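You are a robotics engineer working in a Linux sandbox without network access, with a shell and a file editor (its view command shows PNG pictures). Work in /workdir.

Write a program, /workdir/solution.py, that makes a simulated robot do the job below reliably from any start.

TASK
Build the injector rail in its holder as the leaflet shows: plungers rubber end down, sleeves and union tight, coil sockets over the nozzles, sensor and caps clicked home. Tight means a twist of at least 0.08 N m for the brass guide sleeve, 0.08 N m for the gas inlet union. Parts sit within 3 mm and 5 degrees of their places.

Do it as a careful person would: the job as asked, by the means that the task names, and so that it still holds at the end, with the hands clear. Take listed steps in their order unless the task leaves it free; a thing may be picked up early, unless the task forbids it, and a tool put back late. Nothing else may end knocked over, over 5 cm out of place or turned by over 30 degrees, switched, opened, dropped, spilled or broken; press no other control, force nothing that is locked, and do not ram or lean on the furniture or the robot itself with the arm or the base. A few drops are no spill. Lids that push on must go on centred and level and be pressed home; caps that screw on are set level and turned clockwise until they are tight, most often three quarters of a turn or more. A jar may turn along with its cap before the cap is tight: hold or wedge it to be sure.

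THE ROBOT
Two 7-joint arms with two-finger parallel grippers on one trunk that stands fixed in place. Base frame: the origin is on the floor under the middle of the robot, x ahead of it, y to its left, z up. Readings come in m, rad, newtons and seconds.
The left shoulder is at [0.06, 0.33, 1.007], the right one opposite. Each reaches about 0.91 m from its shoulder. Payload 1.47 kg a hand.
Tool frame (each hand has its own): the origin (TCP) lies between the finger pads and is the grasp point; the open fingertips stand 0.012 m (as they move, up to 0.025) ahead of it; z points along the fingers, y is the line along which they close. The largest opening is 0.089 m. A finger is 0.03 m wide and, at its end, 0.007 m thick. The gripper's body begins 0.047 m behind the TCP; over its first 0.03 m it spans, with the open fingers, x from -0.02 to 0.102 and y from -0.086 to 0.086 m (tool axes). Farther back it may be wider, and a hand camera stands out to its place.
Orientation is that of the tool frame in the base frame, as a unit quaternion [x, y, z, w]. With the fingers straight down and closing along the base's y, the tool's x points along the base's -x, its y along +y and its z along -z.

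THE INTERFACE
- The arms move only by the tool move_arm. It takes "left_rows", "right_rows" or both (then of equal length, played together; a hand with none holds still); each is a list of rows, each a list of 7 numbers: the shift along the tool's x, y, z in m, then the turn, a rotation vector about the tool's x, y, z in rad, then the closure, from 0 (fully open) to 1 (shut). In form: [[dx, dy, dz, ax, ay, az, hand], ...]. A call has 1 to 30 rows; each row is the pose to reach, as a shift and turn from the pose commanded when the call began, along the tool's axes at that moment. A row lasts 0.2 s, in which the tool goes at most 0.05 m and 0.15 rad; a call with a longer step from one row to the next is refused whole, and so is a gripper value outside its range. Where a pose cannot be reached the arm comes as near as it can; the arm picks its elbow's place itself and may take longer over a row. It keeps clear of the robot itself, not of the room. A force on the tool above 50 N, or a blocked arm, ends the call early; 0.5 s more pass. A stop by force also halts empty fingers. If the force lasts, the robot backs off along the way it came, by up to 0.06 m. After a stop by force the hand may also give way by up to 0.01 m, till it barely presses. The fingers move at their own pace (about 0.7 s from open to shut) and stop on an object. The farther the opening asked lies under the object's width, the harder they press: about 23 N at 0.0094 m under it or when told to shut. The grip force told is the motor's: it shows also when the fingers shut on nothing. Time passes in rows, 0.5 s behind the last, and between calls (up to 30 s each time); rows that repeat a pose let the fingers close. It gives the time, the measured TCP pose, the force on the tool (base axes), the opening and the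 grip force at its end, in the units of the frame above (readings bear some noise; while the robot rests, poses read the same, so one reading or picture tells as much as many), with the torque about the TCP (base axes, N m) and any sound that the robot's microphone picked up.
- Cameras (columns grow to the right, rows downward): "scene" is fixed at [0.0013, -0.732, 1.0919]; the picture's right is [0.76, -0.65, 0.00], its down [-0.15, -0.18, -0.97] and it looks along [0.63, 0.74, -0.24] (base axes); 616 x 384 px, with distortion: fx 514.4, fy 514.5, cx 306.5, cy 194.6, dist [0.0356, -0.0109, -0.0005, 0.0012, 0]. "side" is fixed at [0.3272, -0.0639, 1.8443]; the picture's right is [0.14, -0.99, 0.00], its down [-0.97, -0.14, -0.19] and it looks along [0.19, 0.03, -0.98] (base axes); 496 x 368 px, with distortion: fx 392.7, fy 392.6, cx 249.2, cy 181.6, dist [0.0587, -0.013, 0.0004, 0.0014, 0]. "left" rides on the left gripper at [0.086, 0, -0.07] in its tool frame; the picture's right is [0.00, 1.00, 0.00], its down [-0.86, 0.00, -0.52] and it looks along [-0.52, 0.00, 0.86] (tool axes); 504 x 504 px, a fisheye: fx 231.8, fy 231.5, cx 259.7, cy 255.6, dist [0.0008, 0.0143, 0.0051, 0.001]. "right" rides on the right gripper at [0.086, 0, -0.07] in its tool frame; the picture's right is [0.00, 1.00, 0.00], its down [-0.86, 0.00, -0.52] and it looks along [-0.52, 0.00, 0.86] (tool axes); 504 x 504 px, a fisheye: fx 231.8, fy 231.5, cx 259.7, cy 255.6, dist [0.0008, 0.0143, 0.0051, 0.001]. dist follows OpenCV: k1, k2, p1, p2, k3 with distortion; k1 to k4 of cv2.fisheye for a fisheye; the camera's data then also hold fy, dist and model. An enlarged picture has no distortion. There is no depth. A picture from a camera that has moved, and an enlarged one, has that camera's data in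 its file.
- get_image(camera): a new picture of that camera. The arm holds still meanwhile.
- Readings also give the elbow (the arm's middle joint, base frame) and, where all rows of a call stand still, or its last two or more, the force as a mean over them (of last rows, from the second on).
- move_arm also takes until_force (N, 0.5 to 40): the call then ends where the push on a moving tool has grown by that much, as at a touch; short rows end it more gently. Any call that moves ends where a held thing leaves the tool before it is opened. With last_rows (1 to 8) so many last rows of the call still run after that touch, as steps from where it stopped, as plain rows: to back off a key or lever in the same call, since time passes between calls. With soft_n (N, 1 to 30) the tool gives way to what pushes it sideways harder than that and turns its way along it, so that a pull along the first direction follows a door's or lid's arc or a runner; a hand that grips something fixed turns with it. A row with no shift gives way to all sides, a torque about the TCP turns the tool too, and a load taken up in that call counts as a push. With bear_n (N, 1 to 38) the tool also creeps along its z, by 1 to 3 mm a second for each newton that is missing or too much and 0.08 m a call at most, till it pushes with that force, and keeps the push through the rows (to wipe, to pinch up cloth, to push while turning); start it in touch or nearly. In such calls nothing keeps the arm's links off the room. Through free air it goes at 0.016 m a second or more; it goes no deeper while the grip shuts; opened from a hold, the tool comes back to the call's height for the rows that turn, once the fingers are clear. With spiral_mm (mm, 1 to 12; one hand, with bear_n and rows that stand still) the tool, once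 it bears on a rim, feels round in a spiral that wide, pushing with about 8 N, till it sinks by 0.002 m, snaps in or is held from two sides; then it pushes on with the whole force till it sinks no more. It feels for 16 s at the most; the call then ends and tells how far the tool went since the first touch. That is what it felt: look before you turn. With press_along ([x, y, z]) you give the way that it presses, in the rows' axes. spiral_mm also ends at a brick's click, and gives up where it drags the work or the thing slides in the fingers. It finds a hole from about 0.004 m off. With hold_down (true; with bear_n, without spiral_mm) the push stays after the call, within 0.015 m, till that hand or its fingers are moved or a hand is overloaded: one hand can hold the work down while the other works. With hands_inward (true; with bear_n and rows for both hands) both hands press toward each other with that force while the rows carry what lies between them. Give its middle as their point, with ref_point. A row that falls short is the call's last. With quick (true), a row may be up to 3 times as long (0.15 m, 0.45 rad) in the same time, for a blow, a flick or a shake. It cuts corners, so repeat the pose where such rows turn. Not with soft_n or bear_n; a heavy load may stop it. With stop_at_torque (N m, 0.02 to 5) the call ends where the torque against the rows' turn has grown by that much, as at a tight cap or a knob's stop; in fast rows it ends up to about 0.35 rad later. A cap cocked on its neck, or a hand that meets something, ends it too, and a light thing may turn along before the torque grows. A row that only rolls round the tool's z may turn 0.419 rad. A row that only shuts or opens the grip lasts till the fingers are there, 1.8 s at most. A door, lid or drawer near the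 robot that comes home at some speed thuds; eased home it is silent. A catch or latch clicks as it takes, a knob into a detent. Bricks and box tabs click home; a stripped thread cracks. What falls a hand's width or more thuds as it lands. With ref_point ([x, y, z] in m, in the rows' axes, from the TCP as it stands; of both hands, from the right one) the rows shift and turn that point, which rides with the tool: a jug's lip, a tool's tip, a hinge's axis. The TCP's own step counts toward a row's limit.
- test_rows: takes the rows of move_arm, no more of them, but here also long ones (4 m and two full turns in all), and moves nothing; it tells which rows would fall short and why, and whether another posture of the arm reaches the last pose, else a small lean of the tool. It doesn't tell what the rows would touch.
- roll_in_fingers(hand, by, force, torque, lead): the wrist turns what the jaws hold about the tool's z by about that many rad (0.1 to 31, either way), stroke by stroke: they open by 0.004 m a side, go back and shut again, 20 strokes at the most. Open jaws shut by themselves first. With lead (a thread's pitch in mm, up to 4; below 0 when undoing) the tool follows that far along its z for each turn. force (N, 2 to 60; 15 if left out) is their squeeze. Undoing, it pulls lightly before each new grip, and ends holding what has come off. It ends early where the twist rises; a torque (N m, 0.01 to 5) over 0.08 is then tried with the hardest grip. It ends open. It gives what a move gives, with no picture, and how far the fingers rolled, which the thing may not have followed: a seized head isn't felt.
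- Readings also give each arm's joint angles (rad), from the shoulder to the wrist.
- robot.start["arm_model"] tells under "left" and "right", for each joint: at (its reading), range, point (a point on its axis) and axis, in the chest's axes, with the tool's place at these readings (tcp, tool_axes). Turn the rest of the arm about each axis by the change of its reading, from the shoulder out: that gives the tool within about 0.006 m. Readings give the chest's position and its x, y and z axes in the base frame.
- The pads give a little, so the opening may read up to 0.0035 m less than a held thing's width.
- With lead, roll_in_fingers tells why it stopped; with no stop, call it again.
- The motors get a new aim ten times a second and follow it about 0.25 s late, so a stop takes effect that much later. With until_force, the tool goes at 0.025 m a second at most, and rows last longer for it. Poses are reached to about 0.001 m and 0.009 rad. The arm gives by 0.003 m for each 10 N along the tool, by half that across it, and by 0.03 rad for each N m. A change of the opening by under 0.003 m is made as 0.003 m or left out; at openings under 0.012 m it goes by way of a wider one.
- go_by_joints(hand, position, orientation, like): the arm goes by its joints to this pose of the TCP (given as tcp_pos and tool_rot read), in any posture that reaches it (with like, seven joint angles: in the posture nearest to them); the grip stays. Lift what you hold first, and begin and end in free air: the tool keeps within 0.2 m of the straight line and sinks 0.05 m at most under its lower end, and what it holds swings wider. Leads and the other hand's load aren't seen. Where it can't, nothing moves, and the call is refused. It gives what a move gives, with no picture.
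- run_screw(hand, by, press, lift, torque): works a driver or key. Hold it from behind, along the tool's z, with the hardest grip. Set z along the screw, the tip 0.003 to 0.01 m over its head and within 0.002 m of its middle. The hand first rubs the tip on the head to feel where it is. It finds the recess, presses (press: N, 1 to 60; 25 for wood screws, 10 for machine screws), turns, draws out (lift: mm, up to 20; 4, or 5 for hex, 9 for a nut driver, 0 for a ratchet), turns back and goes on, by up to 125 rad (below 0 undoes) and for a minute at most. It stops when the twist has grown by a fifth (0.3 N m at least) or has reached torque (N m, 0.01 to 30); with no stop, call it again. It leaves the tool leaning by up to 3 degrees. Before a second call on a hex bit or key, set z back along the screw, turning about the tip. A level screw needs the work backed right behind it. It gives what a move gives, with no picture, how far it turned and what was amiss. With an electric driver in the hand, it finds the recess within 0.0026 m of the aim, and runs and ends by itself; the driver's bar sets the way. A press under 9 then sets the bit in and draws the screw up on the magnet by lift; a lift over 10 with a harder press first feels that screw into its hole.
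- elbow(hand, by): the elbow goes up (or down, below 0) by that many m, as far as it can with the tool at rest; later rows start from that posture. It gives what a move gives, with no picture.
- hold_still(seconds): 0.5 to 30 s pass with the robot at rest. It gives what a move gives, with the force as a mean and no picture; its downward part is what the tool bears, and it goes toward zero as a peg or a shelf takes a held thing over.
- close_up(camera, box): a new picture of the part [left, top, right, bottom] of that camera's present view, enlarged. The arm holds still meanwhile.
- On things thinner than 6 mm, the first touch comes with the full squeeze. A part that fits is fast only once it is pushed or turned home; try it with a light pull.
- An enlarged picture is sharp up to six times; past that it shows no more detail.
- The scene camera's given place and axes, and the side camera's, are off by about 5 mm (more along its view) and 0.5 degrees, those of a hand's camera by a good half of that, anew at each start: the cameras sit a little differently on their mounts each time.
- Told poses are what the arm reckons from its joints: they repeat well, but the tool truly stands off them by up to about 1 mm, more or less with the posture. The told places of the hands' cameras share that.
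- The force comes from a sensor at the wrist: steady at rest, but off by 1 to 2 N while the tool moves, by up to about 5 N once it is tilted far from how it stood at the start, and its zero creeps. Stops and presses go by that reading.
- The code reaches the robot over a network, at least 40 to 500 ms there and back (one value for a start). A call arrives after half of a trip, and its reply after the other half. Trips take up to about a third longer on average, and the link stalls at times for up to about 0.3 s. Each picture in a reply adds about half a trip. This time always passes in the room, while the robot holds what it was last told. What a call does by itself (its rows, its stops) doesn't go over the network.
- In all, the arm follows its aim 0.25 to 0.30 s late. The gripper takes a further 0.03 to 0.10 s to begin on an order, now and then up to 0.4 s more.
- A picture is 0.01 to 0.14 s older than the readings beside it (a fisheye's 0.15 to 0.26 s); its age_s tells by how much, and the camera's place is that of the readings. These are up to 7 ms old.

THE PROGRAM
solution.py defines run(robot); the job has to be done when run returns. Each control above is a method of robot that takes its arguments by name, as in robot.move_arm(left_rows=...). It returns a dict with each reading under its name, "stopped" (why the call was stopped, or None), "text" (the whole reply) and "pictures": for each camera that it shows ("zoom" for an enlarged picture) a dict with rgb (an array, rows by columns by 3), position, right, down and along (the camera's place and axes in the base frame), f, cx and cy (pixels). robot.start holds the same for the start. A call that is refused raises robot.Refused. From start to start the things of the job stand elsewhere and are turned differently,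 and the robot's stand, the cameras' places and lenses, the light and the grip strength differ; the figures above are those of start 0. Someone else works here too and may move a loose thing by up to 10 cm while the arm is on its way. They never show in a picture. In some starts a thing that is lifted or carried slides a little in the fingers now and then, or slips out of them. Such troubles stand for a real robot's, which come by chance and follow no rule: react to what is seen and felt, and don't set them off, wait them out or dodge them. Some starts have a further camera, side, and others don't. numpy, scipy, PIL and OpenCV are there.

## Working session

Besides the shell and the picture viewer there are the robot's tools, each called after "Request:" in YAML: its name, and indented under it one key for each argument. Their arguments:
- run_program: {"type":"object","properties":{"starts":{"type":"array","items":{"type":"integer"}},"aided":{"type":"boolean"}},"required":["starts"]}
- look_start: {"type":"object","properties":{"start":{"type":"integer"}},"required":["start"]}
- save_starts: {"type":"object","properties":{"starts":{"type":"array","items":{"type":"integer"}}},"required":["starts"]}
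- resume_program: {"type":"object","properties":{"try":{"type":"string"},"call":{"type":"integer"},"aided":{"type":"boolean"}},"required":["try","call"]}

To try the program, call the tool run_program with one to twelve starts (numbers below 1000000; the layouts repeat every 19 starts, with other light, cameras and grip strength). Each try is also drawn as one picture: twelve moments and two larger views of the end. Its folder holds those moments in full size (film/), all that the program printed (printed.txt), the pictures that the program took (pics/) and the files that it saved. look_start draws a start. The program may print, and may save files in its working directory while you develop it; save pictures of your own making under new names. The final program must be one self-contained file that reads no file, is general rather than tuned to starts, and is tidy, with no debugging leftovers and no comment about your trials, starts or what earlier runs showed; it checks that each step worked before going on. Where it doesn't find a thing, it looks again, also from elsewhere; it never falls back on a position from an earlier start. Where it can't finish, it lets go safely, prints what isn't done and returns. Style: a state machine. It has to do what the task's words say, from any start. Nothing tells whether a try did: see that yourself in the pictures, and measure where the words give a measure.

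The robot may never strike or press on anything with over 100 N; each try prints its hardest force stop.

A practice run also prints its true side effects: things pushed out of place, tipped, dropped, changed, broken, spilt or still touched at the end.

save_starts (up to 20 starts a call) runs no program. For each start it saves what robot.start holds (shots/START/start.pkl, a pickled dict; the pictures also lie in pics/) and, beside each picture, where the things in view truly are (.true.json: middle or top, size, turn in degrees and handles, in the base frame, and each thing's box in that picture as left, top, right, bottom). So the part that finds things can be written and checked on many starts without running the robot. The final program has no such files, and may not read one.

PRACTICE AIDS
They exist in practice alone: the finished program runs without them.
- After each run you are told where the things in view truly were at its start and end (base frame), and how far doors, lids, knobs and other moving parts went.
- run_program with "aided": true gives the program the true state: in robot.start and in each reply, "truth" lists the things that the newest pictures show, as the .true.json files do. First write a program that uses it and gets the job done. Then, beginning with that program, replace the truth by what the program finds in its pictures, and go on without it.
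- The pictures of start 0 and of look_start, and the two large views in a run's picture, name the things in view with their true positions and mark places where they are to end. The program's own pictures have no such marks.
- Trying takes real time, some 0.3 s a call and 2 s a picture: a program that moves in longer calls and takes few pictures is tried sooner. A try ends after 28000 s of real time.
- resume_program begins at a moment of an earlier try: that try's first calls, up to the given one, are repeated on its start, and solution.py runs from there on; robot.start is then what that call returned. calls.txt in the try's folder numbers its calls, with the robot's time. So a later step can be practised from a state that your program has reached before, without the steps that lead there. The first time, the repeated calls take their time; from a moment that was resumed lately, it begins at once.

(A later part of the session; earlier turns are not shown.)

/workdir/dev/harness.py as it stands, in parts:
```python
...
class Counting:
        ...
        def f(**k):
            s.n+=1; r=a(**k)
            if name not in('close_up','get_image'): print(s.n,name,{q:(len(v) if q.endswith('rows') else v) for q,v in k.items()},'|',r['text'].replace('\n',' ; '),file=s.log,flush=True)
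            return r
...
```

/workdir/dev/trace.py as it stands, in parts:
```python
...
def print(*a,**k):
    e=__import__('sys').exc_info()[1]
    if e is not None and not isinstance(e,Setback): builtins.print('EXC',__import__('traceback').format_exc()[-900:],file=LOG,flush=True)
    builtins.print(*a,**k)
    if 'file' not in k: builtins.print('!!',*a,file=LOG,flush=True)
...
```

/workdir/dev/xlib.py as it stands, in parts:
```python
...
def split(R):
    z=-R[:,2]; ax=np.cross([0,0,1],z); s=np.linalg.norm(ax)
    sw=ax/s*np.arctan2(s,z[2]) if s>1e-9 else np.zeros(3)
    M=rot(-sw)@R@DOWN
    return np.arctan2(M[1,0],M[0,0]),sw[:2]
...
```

View /workdir/pics/t.png

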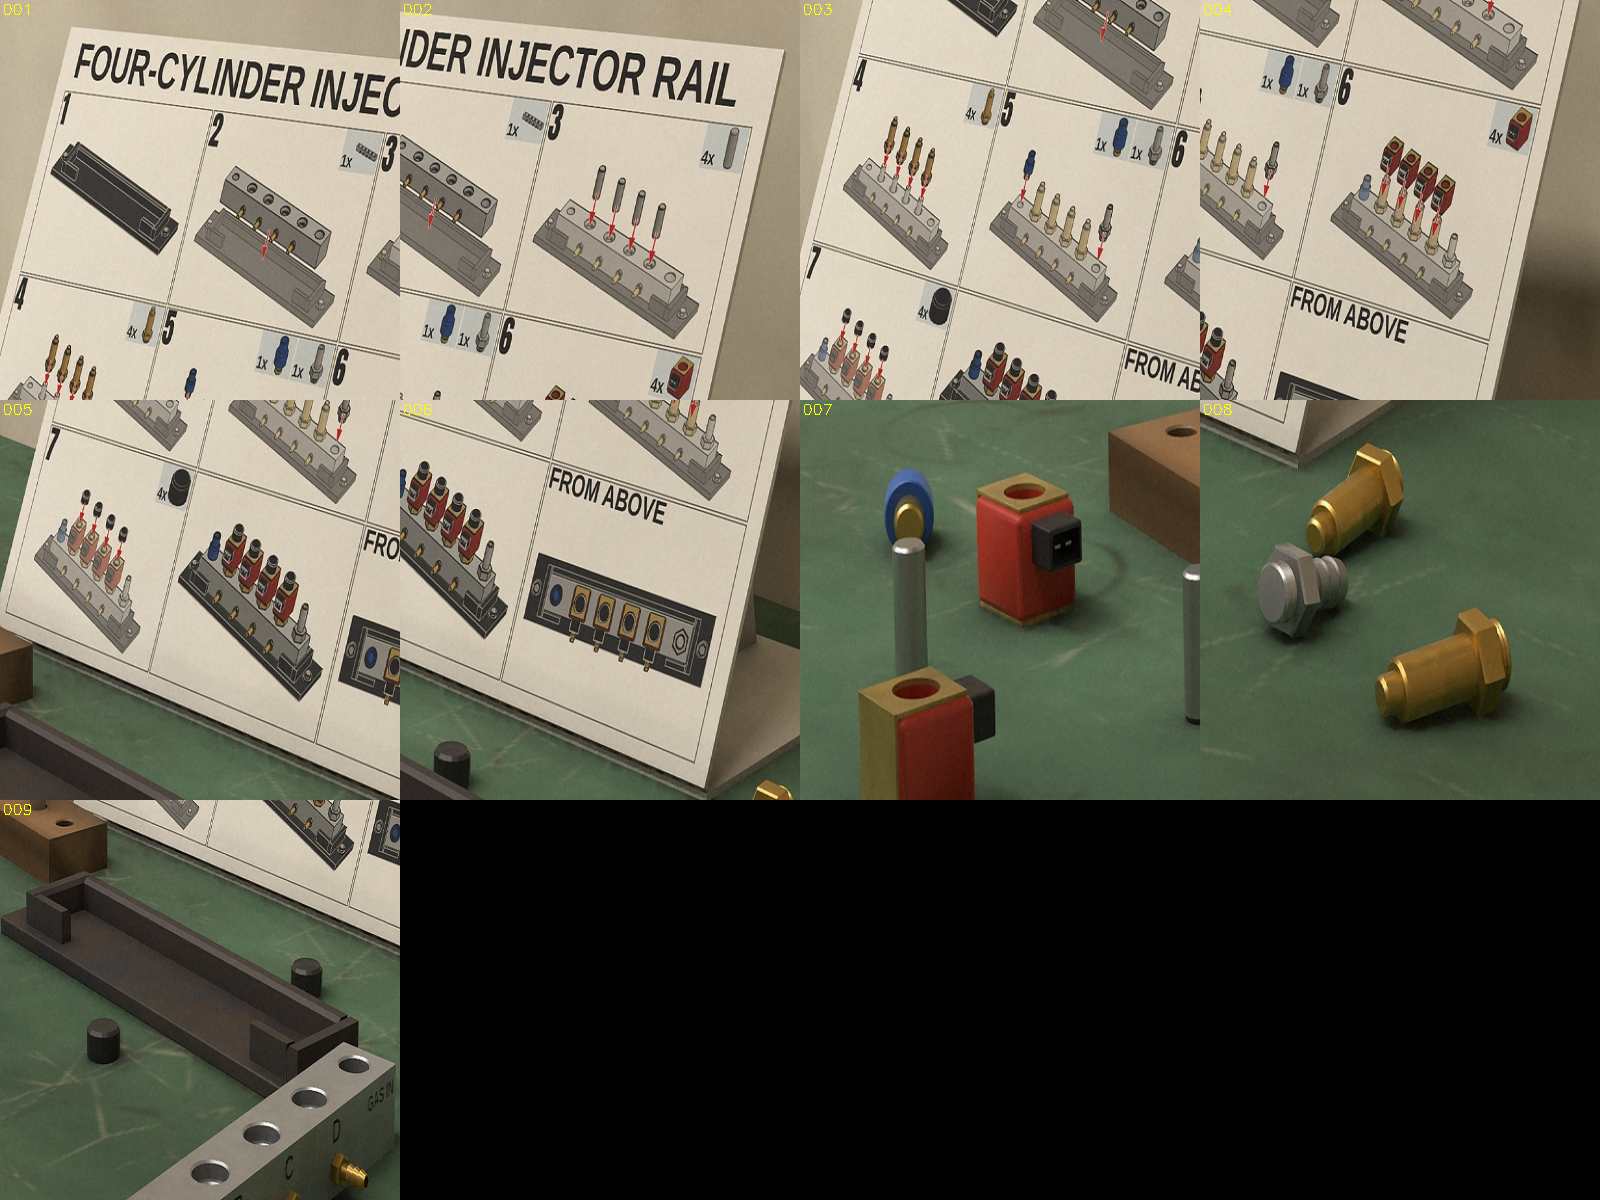

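```bash
cd /workdir && cat src/[a-z]_*.py > solution.py && python -m py_compile solution.py && wc -l solution.py && cp solution.py /tmp/final_v1.py && grep -nE "open\(|pickle|truth|imwrite|TODO|debug" solution.py; grep -n "print(" solution.py; grep -n "^#" solution.py | head -30; python -m pyflakes solution.py 2>&1 | head
```

```text
2213 solution.py
1878:            print(f"{self.state.name.lower()}: {trouble}")
1974:        print(f"There is no way to bring a {kind.name} to its seat.")
2173:                print(f"inspect: the {seat.name} has shifted")
2206:        print("Not done: " + ", ".join(undone) if undone else "The injector rail is built.")
24:# ---------------------------------------------------------------- poses
95:# ---------------------------------------------------------------- shapes
224:# ---------------------------------------------------------------- the things of the job
309:# The corners of the bent plate round a coil, as (y, z) on its outside and on its inside.
427:# ---------------------------------------------------------------- the gripper's shape
464:# ---------------------------------------------------------------- arms
633:# ---------------------------------------------------------------- pictures
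635:# Each colour as its log red/green, log blue/green and log green beside the bench's, and how far these spread.
850:# ---------------------------------------------------------------- measuring things by their edges
964:# ---------------------------------------------------------------- finding things by their colours
1034:# ---------------------------------------------------------------- what is where
1306:# ---------------------------------------------------------------- planning how to move a part
1310:# The lean, offset, skew and bite of grips: the usual ones, and those that are left for a part in a tight corner.
1594:# ---------------------------------------------------------------- what a hand can do
1601:# Where the left hand goes to see its half of the bench: x, y, z, yaw and the lean about x and y. The right mirrors it.
1835:# ---------------------------------------------------------------- the job
python3.13: No module named pyflakes
```

Request:
run_program:
  starts: [100,101,102,103,104,105,106,107,108,109,110,111]

```text
start 100: the program ran to its end; ended at 1371 s after 620 calls; force stops 0; side effects: none; picture: runs/039_start100/film.png
truly, at the start (base frame, m): injector rail middle [0.478, 0.039, 0.755], turned -150.0 degrees; injector plunger middle [0.834, 0.419, 0.758], turned 150.0 degrees; injector coil middle [0.529, 0.322, 0.755], turned -126.0 degrees; injector plunger middle [0.719, 0.346, 0.768], turned -76.0 degrees; injector coil middle [0.526, 0.255, 0.755], turned -51.0 degrees; injector plunger middle [0.728, 0.311, 0.768], turned -76.0 degrees; injector coil middle [0.492, -0.35, 0.755], turned -96.0 degrees; injector plunger middle [0.737, 0.276, 0.768], turned -76.0 degrees; injector coil middle [0.617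, -0.331, 0.755], turned -128.0 degrees; brass guide sleeve middle [0.516, -0.131, 0.75], turned 45.0 degrees; coil retaining cap middle [0.626, 0.371, 0.746], turned 77.0 degrees; brass guide sleeve middle [0.726, 0.07, 0.75], turned -52.0 degrees; coil retaining cap middle [0.568, 0.151, 0.746], turned -17.0 degrees; brass guide sleeve middle [0.68, -0.204, 0.75], turned 94.0 degrees; coil retaining cap middle [0.789, -0.191, 0.746], turned -113.0 degrees; brass guide sleeve middle [0.411, -0.128, 0.75], turned 91.0 degrees
truly, at the end (base frame, m): injector rail middle [0.626, 0.1, 0.763], turned -90.0 degrees; injector plunger middle [0.635, 0.037, 0.78], turned -150.0 degrees; injector coil middle [0.629, 0.163, 0.802], turned -89.0 degrees; injector plunger middle [0.635, 0.079, 0.78], turned -79.0 degrees; injector coil middle [0.629, 0.037, 0.802], turned -90.0 degrees; injector plunger middle [0.635, 0.121, 0.78], turned -78.0 degrees; injector coil middle [0.629, 0.079, 0.802], turned -90.0 degrees; injector plunger middle [0.635, 0.163, 0.78], turned -69.0 degrees; injector coil middle [0.629, 0.121, 0.802], turned -90.0 degrees; brass guide sleeve middle [0.635, 0.163, 0.799], turned -135.0 degrees; coil retaining cap middle [0.635, 0.121, 0.824], turned 76.0 degrees; brass guide sleeve middle [0.635, 0.079, 0.799], turned 84.0 degrees; coil retaining cap middle [0.635, 0.163, 0.824], turned -20.0 degrees; brass guide sleeve middle [0.635, 0.121, 0.799], turned -60.0 degrees; coil retaining cap middle [0.635, 0.037, 0.824], turned -109.0 degrees; brass guide sleeve middle [0.635, 0.037, 0.799], turned -60.0 degrees
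The injector rail is built.

start 101: the program ran to its end; ended at 1230 s after 581 calls; force stops 0; side effects: none; picture: runs/039_start101/film.png
truly, at the start (base frame, m): injector rail middle [0.482, 0.237, 0.755], turned 84.0 degrees; injector plunger middle [0.626, 0.427, 0.758], turned 77.0 degrees; injector coil middle [0.523, 0.408, 0.755], turned 168.0 degrees; injector plunger middle [0.662, 0.303, 0.768], turned -87.0 degrees; injector coil middle [0.661, 0.019, 0.755], turned -109.0 degrees; injector plunger middle [0.664, 0.267, 0.768], turned -87.0 degrees; injector coil middle [0.633, -0.087, 0.755], turned 148.0 degrees; injector plunger middle [0.589, 0.175, 0.766], turned -51.0 degrees; injector coil middle [0.401, -0.025, 0.755], turned 141.0 degrees; brass guide sleeve middle [0.527, -0.297, 0.75], turned 150.0 degrees; coil retaining cap middle [0.461, 0.437, 0.746], turned 157.0 degrees; brass guide sleeve middle [0.617, -0.25, 0.75], turned 144.0 degrees; coil retaining cap middle [0.402, 0.25, 0.746], turned 46.0 degrees; brass guide sleeve middle [0.472, 0.039, 0.75], turned 170.0 degrees; coil retaining cap middle [0.575, -0.125, 0.746], turned -58.0 degrees; brass guide sleeve middle [0.385, 0.095, 0.75], turned 62.0 degrees
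truly, at the end (base frame, m): injector rail middle [0.575, 0.1, 0.763], turned -90.0 degrees; injector plunger middle [0.585, 0.036, 0.78], turned 80.0 degrees; injector coil middle [0.579, 0.121, 0.802], turned -90.0 degrees; injector plunger middle [0.585, 0.079, 0.78], turned -92.0 degrees; injector coil middle [0.579, 0.037, 0.802], turned -90.0 degrees; injector plunger middle [0.585, 0.121, 0.78], turned -82.0 degrees; injector coil middle [0.579, 0.079, 0.802], turned -90.0 degrees; injector plunger middle [0.585, 0.163, 0.78], turned -53.0 degrees; injector coil middle [0.579, 0.163, 0.802], turned -89.0 degrees; brass guide sleeve middle [0.585, 0.121, 0.799], turned -29.0 degrees; coil retaining cap middle [0.585, 0.079, 0.824], turned 157.0 degrees; brass guide sleeve middle [0.585, 0.079, 0.799], turned -25.0 degrees; coil retaining cap middle [0.585, 0.163, 0.824], turned 47.0 degrees; brass guide sleeve middle [0.585, 0.037, 0.799], turned -44.0 degrees; coil retaining cap middle [0.585, 0.121, 0.824], turned -57.0 degrees; brass guide sleeve middle [0.585, 0.163, 0.799], turned -120.0 degrees
The injector rail is built.

start 102: the program ran to its end; ended at 1376 s after 598 calls; force stops 0; side effects: none; picture: runs/039_start102/film.png
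truly, at the start (base frame, m): injector rail middle [0.519, 0.033, 0.755], turned 69.0 degrees; injector plunger middle [0.765, 0.424, 0.758], turned 121.0 degrees; injector coil middle [0.533, 0.291, 0.755], turned 139.0 degrees; injector plunger middle [0.724, 0.278, 0.768], turned -86.0 degrees; injector coil middle [0.611, 0.229, 0.755], turned -98.0 degrees; injector plunger middle [0.726, 0.242, 0.768], turned -86.0 degrees; injector coil middle [0.671, -0.318, 0.755], turned 157.0 degrees; injector plunger middle [0.734, 0.056, 0.758], turned -45.0 degrees; injector coil middle [0.703, -0.009, 0.755], turned -84.0 degrees; brass guide sleeve middle [0.724, -0.131, 0.75], turned -129.0 degrees; coil retaining cap middle [0.663, 0.445, 0.746], turned -168.0 degrees; brass guide sleeve middle [0.503, -0.149, 0.75], turned -1.0 degrees; coil retaining cap middle [0.497, 0.231, 0.746], turned -77.0 degrees; brass guide sleeve middle [0.693, -0.397, 0.75], turned -24.0 degrees; coil retaining cap middle [0.499, -0.235, 0.746], turned 124.0 degrees; brass guide sleeve middle [0.521, -0.311, 0.75], turned 176.0 degrees
truly, at the end (base frame, m): injector rail middle [0.626, 0.0, 0.763], turned -90.0 degrees; injector plunger middle [0.635, -0.021, 0.78], turned 116.0 degrees; injector coil middle [0.63, -0.021, 0.802], turned -90.0 degrees; injector plunger middle [0.635, 0.021, 0.78], turned -88.0 degrees; injector coil middle [0.629, 0.063, 0.802], turned -90.0 degrees; injector plunger middle [0.635, 0.063, 0.78], turned -84.0 degrees; injector coil middle [0.629, -0.063, 0.802], turned -90.0 degrees; injector plunger middle [0.635, -0.063, 0.78], turned -11.0 degrees; injector coil middle [0.63, 0.021, 0.802], turned -90.0 degrees; brass guide sleeve middle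 [0.635, -0.063, 0.799], turned 75.0 degrees; coil retaining cap middle [0.635, 0.021, 0.824], turned -167.0 degrees; brass guide sleeve middle [0.635, -0.021, 0.799], turned 120.0 degrees; coil retaining cap middle [0.635, 0.063, 0.824], turned -78.0 degrees; brass guide sleeve middle [0.635, 0.021, 0.799], turned 121.0 degrees; coil retaining cap middle [0.635, -0.063, 0.824], turned 123.0 degrees; brass guide sleeve middle [0.635, 0.063, 0.799], turned 60.0 degrees
The injector rail is built.

start 103: the program ran to its end; ended at 1702 s after 728 calls; force stops 0; side effects: none; picture: runs/039_start103/film.png
truly, at the start (base frame, m): injector rail middle [0.549, -0.178, 0.755], turned -89.0 degrees; injector plunger middle [0.693, 0.251, 0.768], turned -107.0 degrees; injector coil middle [0.48, 0.114, 0.755], turned -48.0 degrees; injector plunger middle [0.682, 0.216, 0.768], turned -107.0 degrees; injector coil middle [0.493, 0.045, 0.755], turned 91.0 degrees; injector plunger middle [0.672, 0.182, 0.768], turned -107.0 degrees; injector coil middle [0.503, -0.418, 0.755], turned 171.0 degrees; injector plunger middle [0.49, -0.054, 0.758], turned -132.0 degrees; injector coil middle [0.745, -0.023, 0.755], turned 161.0 degrees; brass guide sleeve middle [0.723, -0.188, 0.75], turned -20.0 degrees; coil retaining cap middle [0.74, 0.093, 0.746], turned 23.0 degrees; brass guide sleeve middle [0.521, -0.341, 0.75], turned -150.0 degrees; coil retaining cap middle [0.437, 0.029, 0.746], turned 148.0 degrees; brass guide sleeve middle [0.71, -0.308, 0.75], turned -42.0 degrees; coil retaining cap middle [0.478, -0.281, 0.746], turned -166.0 degrees; brass guide sleeve middle [0.391, -0.447, 0.75], turned 178.0 degrees
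truly, at the end (base frame, m): injector rail middle [0.625, -0.1, 0.763], turned -90.0 degrees; injector plunger middle [0.635, -0.121, 0.78], turned -112.0 degrees; injector coil middle [0.629, -0.121, 0.802], turned -87.0 degrees; injector plunger middle [0.635, -0.079, 0.78], turned -109.0 degrees; injector coil middle [0.629, -0.037, 0.802], turned -90.0 degrees; injector plunger middle [0.635, -0.037, 0.78], turned -102.0 degrees; injector coil middle [0.629, -0.163, 0.802], turned -90.0 degrees; injector plunger middle [0.635, -0.163, 0.78], turned -132.0 degrees; injector coil middle [0.629, -0.079, 0.802], turned -91.0 degrees; brass guide sleeve middle [0.635, -0.163, 0.799], turned 142.0 degrees; coil retaining cap middle [0.635, -0.037, 0.824], turned -8.0 degrees; brass guide sleeve middle [0.635, -0.037, 0.799], turned -67.0 degrees; coil retaining cap middle [0.635, -0.079, 0.824], turned 150.0 degrees; brass guide sleeve middle [0.635, -0.121, 0.799], turned 110.0 degrees; coil retaining cap middle [0.635, -0.121, 0.824], turned -166.0 degrees; brass guide sleeve middle [0.635, -0.079, 0.799], turned 66.0 degrees
approach: a sleeve is not where it was
put_down: a sleeve slipped out of the fingers
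inspect: the coil A has shifted
The injector rail is built.

start 104: the program ran to its end; ended at 1280 s after 594 calls; force stops 0; side effects: none; picture: runs/039_start104/film.png
truly, at the start (base frame, m): injector rail middle [0.482, 0.125, 0.755], turned 11.0 degrees; injector plunger middle [0.725, 0.381, 0.768], turned -92.0 degrees; injector coil middle [0.558, 0.494, 0.755], turned 94.0 degrees; injector plunger middle [0.724, 0.345, 0.768], turned -92.0 degrees; injector coil middle [0.725, 0.156, 0.755], turned 106.0 degrees; injector plunger middle [0.723, 0.309, 0.768], turned -92.0 degrees; injector coil middle [0.717, -0.084, 0.755], turned -117.0 degrees; injector plunger middle [0.647, 0.221, 0.746], turned -9.0 degrees; injector coil middle [0.696, -0.199, 0.755], turned 1.0 degrees; brass guide sleeve middle [0.586, -0.314, 0.75], turned -53.0 degrees; coil retaining cap middle [0.567, 0.366, 0.746], turned 152.0 degrees; brass guide sleeve middle [0.51, -0.178, 0.75], turned -46.0 degrees; coil retaining cap middle [0.711, 0.032, 0.746], turned -171.0 degrees; brass guide sleeve middle [0.515, -0.281, 0.75], turned 21.0 degrees; coil retaining cap middle [0.509, -0.11, 0.746], turned -109.0 degrees; brass guide sleeve middle [0.504, -0.02, 0.75], turned -142.0 degrees
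truly, at the end (base frame, m): injector rail middle [0.626, 0.049, 0.763], turned -90.0 degrees; injector plunger middle [0.635, 0.028, 0.78], turned -96.0 degrees; injector coil middle [0.629, 0.113, 0.802], turned -90.0 degrees; injector plunger middle [0.635, 0.07, 0.78], turned -96.0 degrees; injector coil middle [0.629, -0.013, 0.802], turned -90.0 degrees; injector plunger middle [0.635, 0.113, 0.78], turned -99.0 degrees; injector coil middle [0.629, 0.028, 0.802], turned -88.0 degrees; injector plunger middle [0.635, -0.014, 0.78], turned 39.0 degrees; injector coil middle [0.629, 0.071, 0.802], turned -90.0 degrees; brass guide sleeve middle [0.635, 0.07, 0.799], turned 120.0 degrees; coil retaining cap middle [0.635, 0.028, 0.824], turned 151.0 degrees; brass guide sleeve middle [0.635, -0.014, 0.799], turned 137.0 degrees; coil retaining cap middle [0.635, 0.112, 0.824], turned -165.0 degrees; brass guide sleeve middle [0.635, 0.028, 0.799], turned 134.0 degrees; coil retaining cap middle [0.635, 0.07, 0.824], turned -107.0 degrees; brass guide sleeve middle [0.635, 0.112, 0.799], turned 30.0 degrees
approach: a coil is not where it was
The injector rail is built.

start 105: the program ran to its end; ended at 1436 s after 622 calls; force stops 0; side effects: none; picture: runs/039_start105/film.png
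truly, at the start (base frame, m): injector rail middle [0.553, 0.008, 0.755], turned -89.0 degrees; injector plunger middle [0.656, 0.236, 0.746], turned 103.0 degrees; injector coil middle [0.646, 0.309, 0.755], turned 20.0 degrees; injector plunger middle [0.721, 0.178, 0.768], turned -85.0 degrees; injector coil middle [0.413, 0.02, 0.755], turned 102.0 degrees; injector plunger middle [0.724, 0.142, 0.768], turned -85.0 degrees; injector coil middle [0.475, -0.047, 0.755], turned -74.0 degrees; injector plunger middle [0.636, 0.218, 0.758], turned -48.0 degrees; injector coil middle [0.509, -0.307, 0.755], turned -29.0 degrees; brass guide sleeve middle [0.584, -0.359, 0.75], turned -66.0 degrees; coil retaining cap middle [0.725, 0.309, 0.746], turned -80.0 degrees; brass guide sleeve middle [0.527, -0.192, 0.75], turned 55.0 degrees; coil retaining cap middle [0.554, 0.184, 0.746], turned 19.0 degrees; brass guide sleeve middle [0.822, -0.327, 0.75], turned 174.0 degrees; coil retaining cap middle [0.721, -0.304, 0.746], turned -32.0 degrees; brass guide sleeve middle [0.406, -0.152, 0.75], turned 101.0 degrees
truly, at the end (base frame, m): injector rail middle [0.625, 0.0, 0.763], turned -90.0 degrees; injector plunger middle [0.635, -0.064, 0.78], turned 31.0 degrees; injector coil middle [0.629, -0.021, 0.802], turned -90.0 degrees; injector plunger middle [0.635, 0.021, 0.78], turned -83.0 degrees; injector coil middle [0.629, 0.021, 0.802], turned -90.0 degrees; injector plunger middle [0.635, 0.063, 0.78], turned -80.0 degrees; injector coil middle [0.629, -0.063, 0.802], turned -90.0 degrees; injector plunger middle [0.635, -0.021, 0.78], turned -53.0 degrees; injector coil middle [0.629, 0.063, 0.802], turned -89.0 degrees; brass guide sleeve middle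 [0.635, 0.021, 0.799], turned 151.0 degrees; coil retaining cap middle [0.635, 0.021, 0.824], turned -84.0 degrees; brass guide sleeve middle [0.635, -0.063, 0.799], turned -90.0 degrees; coil retaining cap middle [0.635, 0.063, 0.824], turned 17.0 degrees; brass guide sleeve middle [0.635, 0.063, 0.799], turned -23.0 degrees; coil retaining cap middle [0.635, -0.021, 0.824], turned -30.0 degrees; brass guide sleeve middle [0.635, -0.021, 0.799], turned -46.0 degrees
inspect: the coil B has shifted
The injector rail is built.

start 106: the program ran to its end; ended at 1641 s after 708 calls; force stops 0; side effects: none; picture: runs/039_start106/film.png
truly, at the start (base frame, m): injector rail middle [0.531, 0.066, 0.755], turned 39.0 degrees; injector plunger middle [0.708, 0.524, 0.758], turned 133.0 degrees; injector coil middle [0.607, 0.406, 0.755], turned 73.0 degrees; injector plunger middle [0.735, 0.38, 0.768], turned -90.0 degrees; injector coil middle [0.594, 0.316, 0.755], turned -111.0 degrees; injector plunger middle [0.675, 0.346, 0.758], turned -139.0 degrees; injector coil middle [0.675, -0.104, 0.755], turned 42.0 degrees; injector plunger middle [0.494, 0.243, 0.758], turned 140.0 degrees; injector coil middle [0.768, -0.236, 0.755], turned -171.0 degrees; brass guide sleeve middle [0.652, -0.289, 0.75], turned 127.0 degrees; coil retaining cap middle [0.823, 0.475, 0.746], turned 130.0 degrees; brass guide sleeve middle [0.585, -0.185, 0.75], turned -145.0 degrees; coil retaining cap middle [0.622, 0.218, 0.746], turned 165.0 degrees; brass guide sleeve middle [0.449, -0.287, 0.75], turned -61.0 degrees; coil retaining cap middle [0.714, -0.229, 0.746], turned 116.0 degrees; brass guide sleeve middle [0.784, -0.075, 0.75], turned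 -128.0 degrees
truly, at the end (base frame, m): injector rail middle [0.676, 0.1, 0.763], turned -90.0 degrees; injector plunger middle [0.686, 0.037, 0.78], turned 138.0 degrees; injector coil middle [0.679, 0.079, 0.802], turned -91.0 degrees; injector plunger middle [0.685, 0.079, 0.78], turned -88.0 degrees; injector coil middle [0.679, 0.163, 0.802], turned -90.0 degrees; injector plunger middle [0.686, 0.121, 0.78], turned -145.0 degrees; injector coil middle [0.68, 0.121, 0.802], turned -90.0 degrees; injector plunger middle [0.686, 0.163, 0.78], turned 144.0 degrees; injector coil middle [0.68, 0.037, 0.802], turned -91.0 degrees; brass guide sleeve middle [0.685, 0.079, 0.799], turned -45.0 degrees; coil retaining cap middle [0.685, 0.121, 0.824], turned 167.0 degrees; brass guide sleeve middle [0.685, 0.037, 0.799], turned 45.0 degrees; coil retaining cap middle [0.685, 0.163, 0.824], turned 165.0 degrees; brass guide sleeve middle [0.685, 0.121, 0.799], turned 134.0 degrees; coil retaining cap middle [0.685, 0.079, 0.824], turned 118.0 degrees; brass guide sleeve middle [0.685, 0.163, 0.799], turned 120.0 degrees
approach: a sleeve is not where it was
approach: a sensor is not where it was
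The injector rail is built.

start 107: the program ran to its end; ended at 1410 s after 671 calls; force stops 0; side effects: none; picture: runs/039_start107/film.png
truly, at the start (base frame, m): injector rail middle [0.499, -0.006, 0.755], turned -57.0 degrees; injector plunger middle [0.569, 0.334, 0.758], turned -32.0 degrees; injector coil middle [0.751, 0.328, 0.755], turned 8.0 degrees; injector plunger middle [0.685, 0.33, 0.768], turned -90.0 degrees; injector coil middle [0.55, 0.171, 0.755], turned -152.0 degrees; injector plunger middle [0.685, 0.294, 0.768], turned -90.0 degrees; injector coil middle [0.745, 0.027, 0.755], turned 104.0 degrees; injector plunger middle [0.685, 0.258, 0.768], turned -90.0 degrees; injector coil middle [0.684, -0.054, 0.755], turned -139.0 degrees; brass guide sleeve middle [0.808, -0.285, 0.75], turned -138.0 degrees; coil retaining cap middle [0.621, 0.482, 0.746], turned -17.0 degrees; brass guide sleeve middle [0.689, -0.127, 0.75], turned 148.0 degrees; coil retaining cap middle [0.471, 0.144, 0.746], turned -44.0 degrees; brass guide sleeve middle [0.642, -0.263, 0.75], turned 0.0 degrees; coil retaining cap middle [0.542, -0.338, 0.746], turned -122.0 degrees; brass guide sleeve middle [0.533, -0.281, 0.75], turned 135.0 degrees
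truly, at the end (base frame, m): injector rail middle [0.625, 0.05, 0.763], turned -90.0 degrees; injector plunger middle [0.635, -0.013, 0.78], turned -31.0 degrees; injector coil middle [0.629, -0.013, 0.802], turned -87.0 degrees; injector plunger middle [0.635, 0.029, 0.78], turned -85.0 degrees; injector coil middle [0.629, 0.113, 0.802], turned -90.0 degrees; injector plunger middle [0.635, 0.071, 0.78], turned -88.0 degrees; injector coil middle [0.629, 0.03, 0.802], turned -91.0 degrees; injector plunger middle [0.635, 0.113, 0.78], turned -80.0 degrees; injector coil middle [0.629, 0.071, 0.802], turned -91.0 degrees; brass guide sleeve middle [0.635, 0.071, 0.799], turned -13.0 degrees; coil retaining cap middle [0.635, 0.071, 0.824], turned -14.0 degrees; brass guide sleeve middle [0.635, 0.113, 0.799], turned 15.0 degrees; coil retaining cap middle [0.635, 0.113, 0.824], turned -43.0 degrees; brass guide sleeve middle [0.635, -0.013, 0.799], turned -30.0 degrees; coil retaining cap middle [0.635, 0.029, 0.824], turned -123.0 degrees; brass guide sleeve middle [0.635, 0.029, 0.799], turned -45.0 degrees
align: a sleeve slipped out of the fingers
put_down: a sleeve slipped out of the fingers
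put_down: a coil did not stay as it was set down
The injector rail is built.

start 108: the program ran to its end; ended at 1514 s after 655 calls; force stops 0; side effects: none; picture: runs/039_start108/film.png
truly, at the start (base frame, m): injector rail middle [0.484, 0.031, 0.755], turned 134.0 degrees; injector plunger middle [0.668, 0.422, 0.758], turned -104.0 degrees; injector coil middle [0.713, 0.268, 0.755], turned -98.0 degrees; injector plunger middle [0.614, 0.273, 0.768], turned -71.0 degrees; injector coil middle [0.737, 0.107, 0.755], turned -167.0 degrees; injector plunger middle [0.626, 0.239, 0.768], turned -71.0 degrees; injector coil middle [0.521, -0.12, 0.755], turned -134.0 degrees; injector plunger middle [0.665, 0.16, 0.758], turned 5.0 degrees; injector coil middle [0.769, -0.05, 0.755], turned -59.0 degrees; brass guide sleeve middle [0.433, -0.11, 0.75], turned -172.0 degrees; coil retaining cap middle [0.627, 0.403, 0.746], turned 97.0 degrees; brass guide sleeve middle [0.66, -0.223, 0.75], turned -26.0 degrees; coil retaining cap middle [0.72, 0.019, 0.746], turned 90.0 degrees; brass guide sleeve middle [0.445, -0.294, 0.75], turned -166.0 degrees; coil retaining cap middle [0.71, -0.384, 0.746], turned 43.0 degrees; brass guide sleeve middle [0.498, -0.199, 0.75], turned 134.0 degrees
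truly, at the end (base frame, m): injector rail middle [0.626, 0.0, 0.763], turned -90.0 degrees; injector plunger middle [0.635, -0.064, 0.78], turned -115.0 degrees; injector coil middle [0.629, 0.02, 0.802], turned -91.0 degrees; injector plunger middle [0.635, -0.022, 0.78], turned -71.0 degrees; injector coil middle [0.629, 0.062, 0.802], turned -91.0 degrees; injector plunger middle [0.635, 0.02, 0.78], turned -68.0 degrees; injector coil middle [0.629, -0.063, 0.802], turned -90.0 degrees; injector plunger middle [0.635, 0.063, 0.78], turned 2.0 degrees; injector coil middle [0.629, -0.022, 0.802], turned -90.0 degrees; brass guide sleeve middle [0.635, 0.063, 0.799], turned 52.0 degrees; coil retaining cap middle [0.635, 0.063, 0.824], turned 98.0 degrees; brass guide sleeve middle [0.635, -0.063, 0.799], turned 120.0 degrees; coil retaining cap middle [0.635, 0.021, 0.824], turned 151.0 degrees; brass guide sleeve middle [0.635, 0.021, 0.799], turned 30.0 degrees; coil retaining cap middle [0.635, -0.021, 0.824], turned 41.0 degrees; brass guide sleeve middle [0.635, -0.021, 0.799], turned -45.0 degrees
grasp: a sleeve slipped out of the fingers
align: a sleeve slipped out of the fingers
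verify: the coil A is not home
The injector rail is built.

start 109: the program ran to its end; ended at 1752 s after 721 calls; force stops 0; side effects: none; picture: runs/039_start109/film.png
truly, at the start (base frame, m): injector rail middle [0.382, 0.153, 0.755], turned -34.0 degrees; injector plunger middle [0.361, 0.447, 0.758], turned -90.0 degrees; injector coil middle [0.418, 0.362, 0.755], turned -170.0 degrees; injector plunger middle [0.52, 0.364, 0.758], turned 129.0 degrees; injector coil middle [0.638, 0.226, 0.755], turned 180.0 degrees; injector plunger middle [0.611, 0.295, 0.758], turned -149.0 degrees; injector coil middle [0.312, -0.091, 0.755], turned -76.0 degrees; injector plunger middle [0.576, 0.192, 0.758], turned -31.0 degrees; injector coil middle [0.732, -0.207, 0.755], turned 53.0 degrees; brass guide sleeve middle [0.646, -0.001, 0.75], turned 117.0 degrees; coil retaining cap middle [0.444, 0.537, 0.746], turned -108.0 degrees; brass guide sleeve middle [0.636, -0.071, 0.75], turned -21.0 degrees; coil retaining cap middle [0.602, 0.111, 0.746], turned -170.0 degrees; brass guide sleeve middle [0.452, -0.074, 0.75], turned -147.0 degrees; coil retaining cap middle [0.428, -0.173, 0.746], turned -141.0 degrees; brass guide sleeve middle [0.539, -0.053, 0.75], turned -11.0 degrees
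truly, at the end (base frame, m): injector rail middle [0.525, 0.15, 0.763], turned -90.0 degrees; injector plunger middle [0.535, 0.129, 0.78], turned -92.0 degrees; injector coil middle [0.529, 0.171, 0.802], turned -91.0 degrees; injector plunger middle [0.535, 0.171, 0.78], turned 131.0 degrees; injector coil middle [0.529, 0.213, 0.802], turned -91.0 degrees; injector plunger middle [0.535, 0.213, 0.78], turned -151.0 degrees; injector coil middle [0.529, 0.129, 0.802], turned -91.0 degrees; injector plunger middle [0.535, 0.087, 0.78], turned -36.0 degrees; injector coil middle [0.529, 0.087, 0.802], turned -90.0 degrees; brass guide sleeve middle [0.535, 0.213, 0.799], turned -41.0 degrees; coil retaining cap middle [0.535, 0.213, 0.824], turned -107.0 degrees; brass guide sleeve middle [0.535, 0.129, 0.799], turned -129.0 degrees; coil retaining cap middle [0.535, 0.087, 0.824], turned -168.0 degrees; brass guide sleeve middle [0.535, 0.171, 0.799], turned 46.0 degrees; coil retaining cap middle [0.535, 0.129, 0.824], turned -138.0 degrees; brass guide sleeve middle [0.535, 0.087, 0.799], turned -44.0 degrees
grasp: a sleeve slipped out of the fingers
align: a sensor slipped out of the fingers
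grasp: a union slipped out of the fingers
The injector rail is built.

start 110: the program ran to its end; ended at 1366 s after 615 calls; force stops 0; side effects: none; picture: runs/039_start110/film.png
truly, at the start (base frame, m): injector rail middle [0.415, 0.0, 0.755], turned 125.0 degrees; injector plunger middle [0.635, 0.316, 0.768], turned -90.0 degrees; injector coil middle [0.38, 0.265, 0.755], turned 146.0 degrees; injector plunger middle [0.635, 0.28, 0.768], turned -90.0 degrees; injector coil middle [0.677, 0.082, 0.755], turned 103.0 degrees; injector plunger middle [0.68, 0.176, 0.758], turned -56.0 degrees; injector coil middle [0.534, -0.324, 0.755], turned 61.0 degrees; injector plunger middle [0.497, 0.195, 0.758], turned 141.0 degrees; injector coil middle [0.694, -0.028, 0.755], turned 158.0 degrees; brass guide sleeve middle [0.663, -0.208, 0.75], turned 107.0 degrees; coil retaining cap middle [0.54, 0.436, 0.746], turned 100.0 degrees; brass guide sleeve middle [0.72, -0.34, 0.75], turned 36.0 degrees; coil retaining cap middle [0.417, 0.187, 0.746], turned -44.0 degrees; brass guide sleeve middle [0.405, -0.244, 0.75], turned -148.0 degrees; coil retaining cap middle [0.43, -0.384, 0.746], turned 31.0 degrees; brass guide sleeve middle [0.614, -0.31, 0.75], turned -87.0 degrees
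truly, at the end (base frame, m): injector rail middle [0.576, 0.0, 0.763], turned -90.0 degrees; injector plunger middle [0.585, -0.063, 0.78], turned -88.0 degrees; injector coil middle [0.579, 0.021, 0.802], turned -91.0 degrees; injector plunger middle [0.585, -0.02, 0.78], turned -95.0 degrees; injector coil middle [0.58, -0.062, 0.802], turned -91.0 degrees; injector plunger middle [0.585, 0.063, 0.78], turned -57.0 degrees; injector coil middle [0.58, -0.021, 0.802], turned -90.0 degrees; injector plunger middle [0.586, 0.021, 0.78], turned 143.0 degrees; injector coil middle [0.579, 0.063, 0.802], turned -92.0 degrees; brass guide sleeve middle [0.585, 0.063, 0.799], turned -105.0 degrees; coil retaining cap middle [0.585, 0.063, 0.824], turned 97.0 degrees; brass guide sleeve middle [0.585, -0.021, 0.799], turned 128.0 degrees; coil retaining cap middle [0.585, -0.021, 0.824], turned -46.0 degrees; brass guide sleeve middle [0.585, 0.021, 0.799], turned 31.0 degrees; coil retaining cap middle [0.585, 0.021, 0.824], turned 27.0 degrees; brass guide sleeve middle [0.585, -0.063, 0.799], turned 121.0 degrees
approach: it found no way there; nothing moved
The injector rail is built.

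start 111: the program ran to its end; ended at 1738 s after 749 calls; force stops 0; side effects: none; picture: runs/039_start111/film.png
truly, at the start (base frame, m): injector rail middle [0.526, -0.059, 0.755], turned -138.0 degrees; injector plunger middle [0.82, 0.286, 0.746], turned -85.0 degrees; injector coil middle [0.58, 0.327, 0.755], turned -69.0 degrees; injector plunger middle [0.761, 0.209, 0.768], turned -91.0 degrees; injector coil middle [0.537, 0.129, 0.755], turned 127.0 degrees; injector plunger middle [0.76, 0.173, 0.768], turned -91.0 degrees; injector coil middle [0.76, -0.119, 0.755], turned 161.0 degrees; injector plunger middle [0.682, 0.118, 0.746], turned -170.0 degrees; injector coil middle [0.533, -0.382, 0.755], turned -54.0 degrees; brass guide sleeve middle [0.854, -0.376, 0.75], turned -175.0 degrees; coil retaining cap middle [0.661, 0.192, 0.746], turned -3.0 degrees; brass guide sleeve middle [0.791, -0.249, 0.75], turned 73.0 degrees; coil retaining cap middle [0.705, 0.15, 0.746], turned -82.0 degrees; brass guide sleeve middle [0.711, -0.283, 0.75], turned -101.0 degrees; coil retaining cap middle [0.576, -0.447, 0.746], turned 51.0 degrees; brass guide sleeve middle [0.672, -0.45, 0.75], turned -139.0 degrees
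truly, at the end (base frame, m): injector rail middle [0.675, -0.05, 0.763], turned -90.0 degrees; injector plunger middle [0.685, -0.03, 0.78], turned -115.0 degrees; injector coil middle [0.679, 0.012, 0.802], turned -90.0 degrees; injector plunger middle [0.685, 0.013, 0.78], turned -96.0 degrees; injector coil middle [0.679, -0.071, 0.802], turned -89.0 degrees; injector plunger middle [0.685, -0.071, 0.78], turned -157.0 degrees; injector coil middle [0.678, -0.03, 0.802], turned -88.0 degrees; injector plunger middle [0.685, -0.114, 0.78], turned -174.0 degrees; injector coil middle [0.679, -0.113, 0.802], turned -90.0 degrees; brass guide sleeve middle [0.685, -0.071, 0.799], turned -58.0 degrees; coil retaining cap middle [0.685, -0.029, 0.824], turned -2.0 degrees; brass guide sleeve middle [0.685, 0.013, 0.799], turned -43.0 degrees; coil retaining cap middle [0.685, 0.013, 0.824], turned -81.0 degrees; brass guide sleeve middle [0.685, -0.113, 0.799], turned 79.0 degrees; coil retaining cap middle [0.685, -0.071, 0.824], turned 51.0 degrees; brass guide sleeve middle [0.685, -0.029, 0.799], turned 112.0 degrees
grasp: a sensor slipped out of the fingers
approach: a coil is not where it was
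The injector rail is built.
```

```bash
cd /workdir; cat > dev/ends.py <<'EOF'
import sys,glob,cv2,numpy as np
ds=sorted(glob.glob('runs/%s_*'%sys.argv[1]))
ims=[]
for d in ds:
    fs=sorted(glob.glob(d+'/pics/*zoom.png'),key=lambda f:int(f.split('/')[-1].split('_')[0]))[-3:]
    m=cv2.imread(fs[int(sys.argv[2])]); m=cv2.resize(m,(430,430),interpolation=cv2.INTER_AREA); cv2.putText(m,d.split('_')[-1],(4,18),0,0.6,(0,255,255),2); ims.append(m)
ims+=[ims[0]*0]*(-len(ims)%4)
cv2.imwrite('pics/t.png',np.vstack([np.hstack(ims[i:i+4]) for i in range(0,len(ims),4)])); print(len(ds))
EOF
python dev/ends.py 039 1; cat runs/039_start110/printed.txt; grep -n "go_by" runs/039_start110/calls.txt | head -40 | tr '\n' ';'
```

```text
12
approach: it found no way there; nothing moved
The injector rail is built.
3:3 5.3 s go_by_joints;6:6 11.2 s go_by_joints;252:252 555.5 s go_by_joints;269:269 586.9 s go_by_joints;339:339 835.4 s go_by_joints;391:391 914.1 s go_by_joints;415:415 958.3 s go_by_joints;462:462 1129.7 s go_by_joints;500:500 1188.8 s go_by_joints;522:522 1229.4 s go_by_joints;
```

View /workdir/pics/t.png

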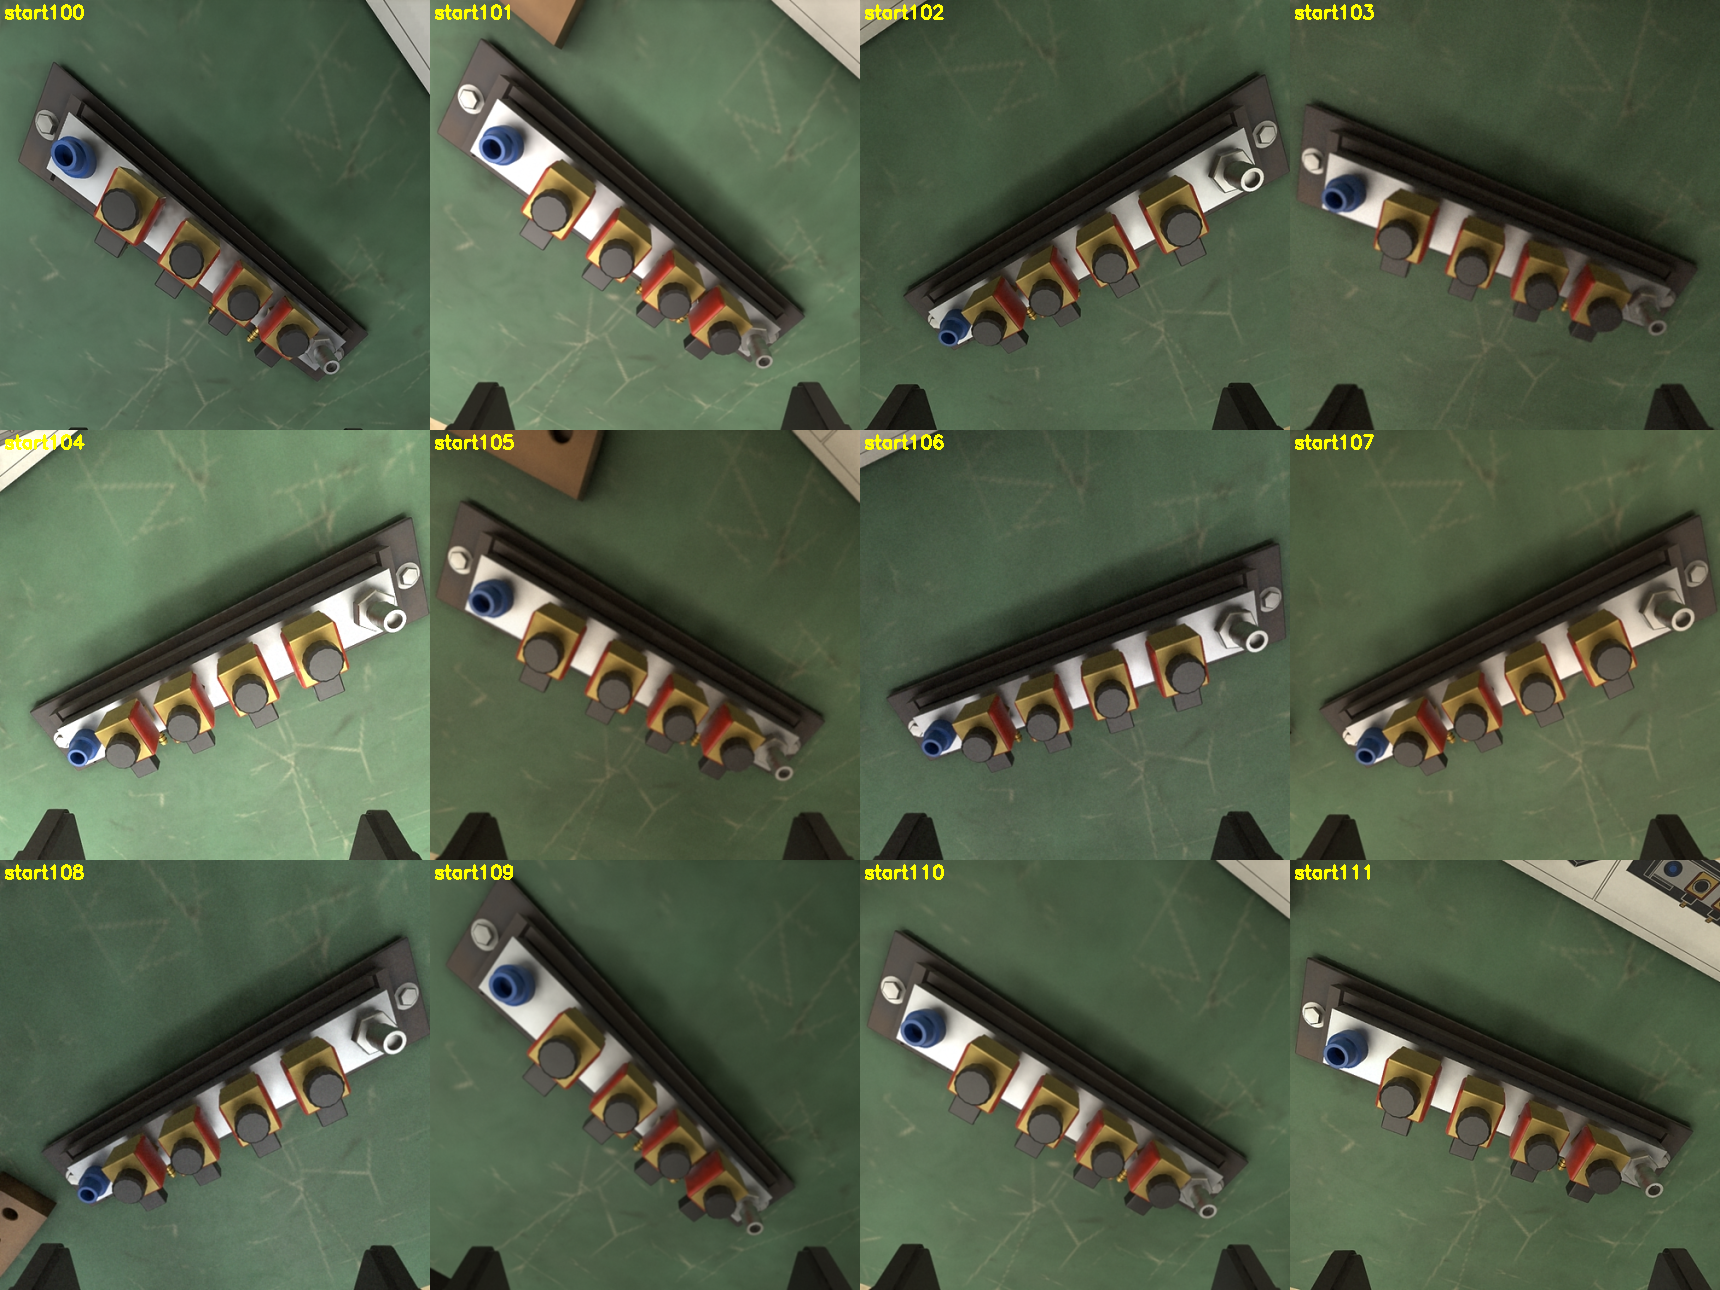

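```bash
cd /workdir && grep -h "roll_in_fingers" runs/036_*/trace.txt | sed -E 's/^ *[0-9]+ //; s/w[0-9.]+ \[.*$//' | sed -E 's/[0-9]+\.[0-9]+ rad/X rad/g; s/(left|right)/H/g; s/[0-9]+ strokes?/N strokes/' | sort | uniq -c | sort -rn | head -20 | cut -c1-400; grep -h "roll_in_fingers" runs/036_start69/calls.log | head -2 | sed -E 's/left_joint.*right_elbow//' | cut -c1-900
```

```text
     24 roll_in_fingers {'by': 25.0, 'torque': 0.13, 'lead': 1.5} fingers rolled: 18.N strokes: 8 stopped: the twist at the wrist rose to the torque asked for 
     11 roll_in_fingers {'by': 25.0, 'torque': 0.13, 'lead': 1.5} fingers rolled: 1.N strokes: 3 stopped: the twist at the wrist rose to the torque asked for 
      9 roll_in_fingers {'by': 25.0, 'torque': 0.13, 'lead': 1.5} fingers rolled: 4.N strokes: 4 stopped: the twist at the wrist rose to the torque asked for 
      9 roll_in_fingers {'by': 25.0, 'torque': 0.13, 'lead': 1.5} fingers rolled: 20.N strokes: 7 
      9 roll_in_fingers {'by': 25.0, 'torque': 0.13, 'lead': 1.5} fingers rolled: 17.N strokes: 7 
      4 roll_in_fingers {'by': 25.0, 'torque': 0.13, 'lead': 1.5} fingers rolled: 18.N strokes: 9 stopped: the twist at the wrist rose to the torque asked for 
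      4 roll_in_fingers {'by': 25.0, 'torque': 0.13, 'lead': 1.5} fingers rolled: 17.N strokes: 6 
      4 roll_in_fingers {'by': 25.0, 'torque': 0.13, 'lead': 1.5} fingers rolled: 16.N strokes: 6 
      3 roll_in_fingers {'by': 25.0, 'torque': 0.13, 'lead': 1.5} fingers rolled: 19.N strokes: 8 stopped: the twist at the wrist rose to the torque asked for 
      3 roll_in_fingers {'by': 25.0, 'torque': 0.13, 'lead': 1.5} fingers rolled: 0.N strokes: 2 stopped: the twist at the wrist rose to the torque asked for 
      2 roll_in_fingers {'by': 25.0, 'torque': 0.13, 'lead': 1.5} fingers rolled: 19.N strokes: 9 
      1 roll_in_fingers {'by': 25.0, 'torque': 0.13, 'lead': 1.5} fingers rolled: 8.N strokes: 5 stopped: the twist at the wrist rose to the torque asked for 
      1 roll_in_fingers {'by': 25.0, 'torque': 0.13, 'lead': 1.5} fingers rolled: 7.N strokes: 5 stopped: the twist at the wrist rose to the torque asked for 
      1 roll_in_fingers {'by': 25.0, 'torque': 0.13, 'lead': 1.5} fingers rolled: 6.N strokes: 6 stopped: the twist at the wrist rose to the torque asked for 
      1 roll_in_fingers {'by': 25.0, 'torque': 0.13, 'lead': 1.5} fingers rolled: 4.N strokes: 6 stopped: the twist at the wrist rose to the torque asked for 
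      1 roll_in_fingers {'by': 25.0, 'torque': 0.13, 'lead': 1.5} fingers rolled: 2.N strokes: 3 stopped: the twist at the wrist rose to the torque asked for 
      1 roll_in_fingers {'by': 25.0, 'torque': 0.13, 'lead': 1.5} fingers rolled: 19.N strokes: 9 stopped: the twist at the wrist rose to the torque asked for 
196 roll_in_fingers {'hand': 'right', 'by': 25.0, 'torque': 0.13, 'lead': 1.5} | time: 433.3 ; left_tcp_pos: [0.2993, 0.5199, 1.0613] ; left_tool_rot: [-0.605, 0.796, 0.0, -0.002] ; left_wrist_force: [0.2, 0.1, 0.1] ; left_mean force: [0.19, -0.06, 0.05] ; left_wrist_torque: [-0.01, 0.04, 0.01] ; left_width: 0.0189 ; left_finger_force: 0.1 ; : [0.2829, -0.2251, 1.1739] ; chest position: [0.0001, 0.0, 1.007] ; chest axes: [[1.0, 0.0, 0.0], [0.0, 1.0, 0.0], [0.0, 0.0, 1.0]] ; fingers rolled: 18.518 ; strokes: 8 ; stopped: the twist at the wrist rose to the torque asked for
228 roll_in_fingers {'hand': 'right', 'by': 25.0, 'torque': 0.13, 'lead': 1.5} | time: 556.6 ; left_tcp_pos: [0.2993, 0.5199, 1.0613] ; left_tool_rot: [-0.605, 0.796, 0.0, -0.002] ; left_wrist_force: [0.5, 0.0, 0.4] ; left_mean force: [0.38, -0.1, 0.37] ; left_wrist_torque: [0.01, 0.07, 0.01] ; left_width: 0.0189 ; left_finger_force: 0.0 ; : [0.2841, -0.1958, 1.1509] ; chest position: [0.0001, 0.0, 1.007] ; chest axes: [[1.0, 0.0, 0.0], [0.0, 1.0, 0.0], [0.0, 0.0, 1.0]] ; fingers rolled: 18.466 ; strokes: 8 ; stopped: the twist at the wrist rose to the torque asked for
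```

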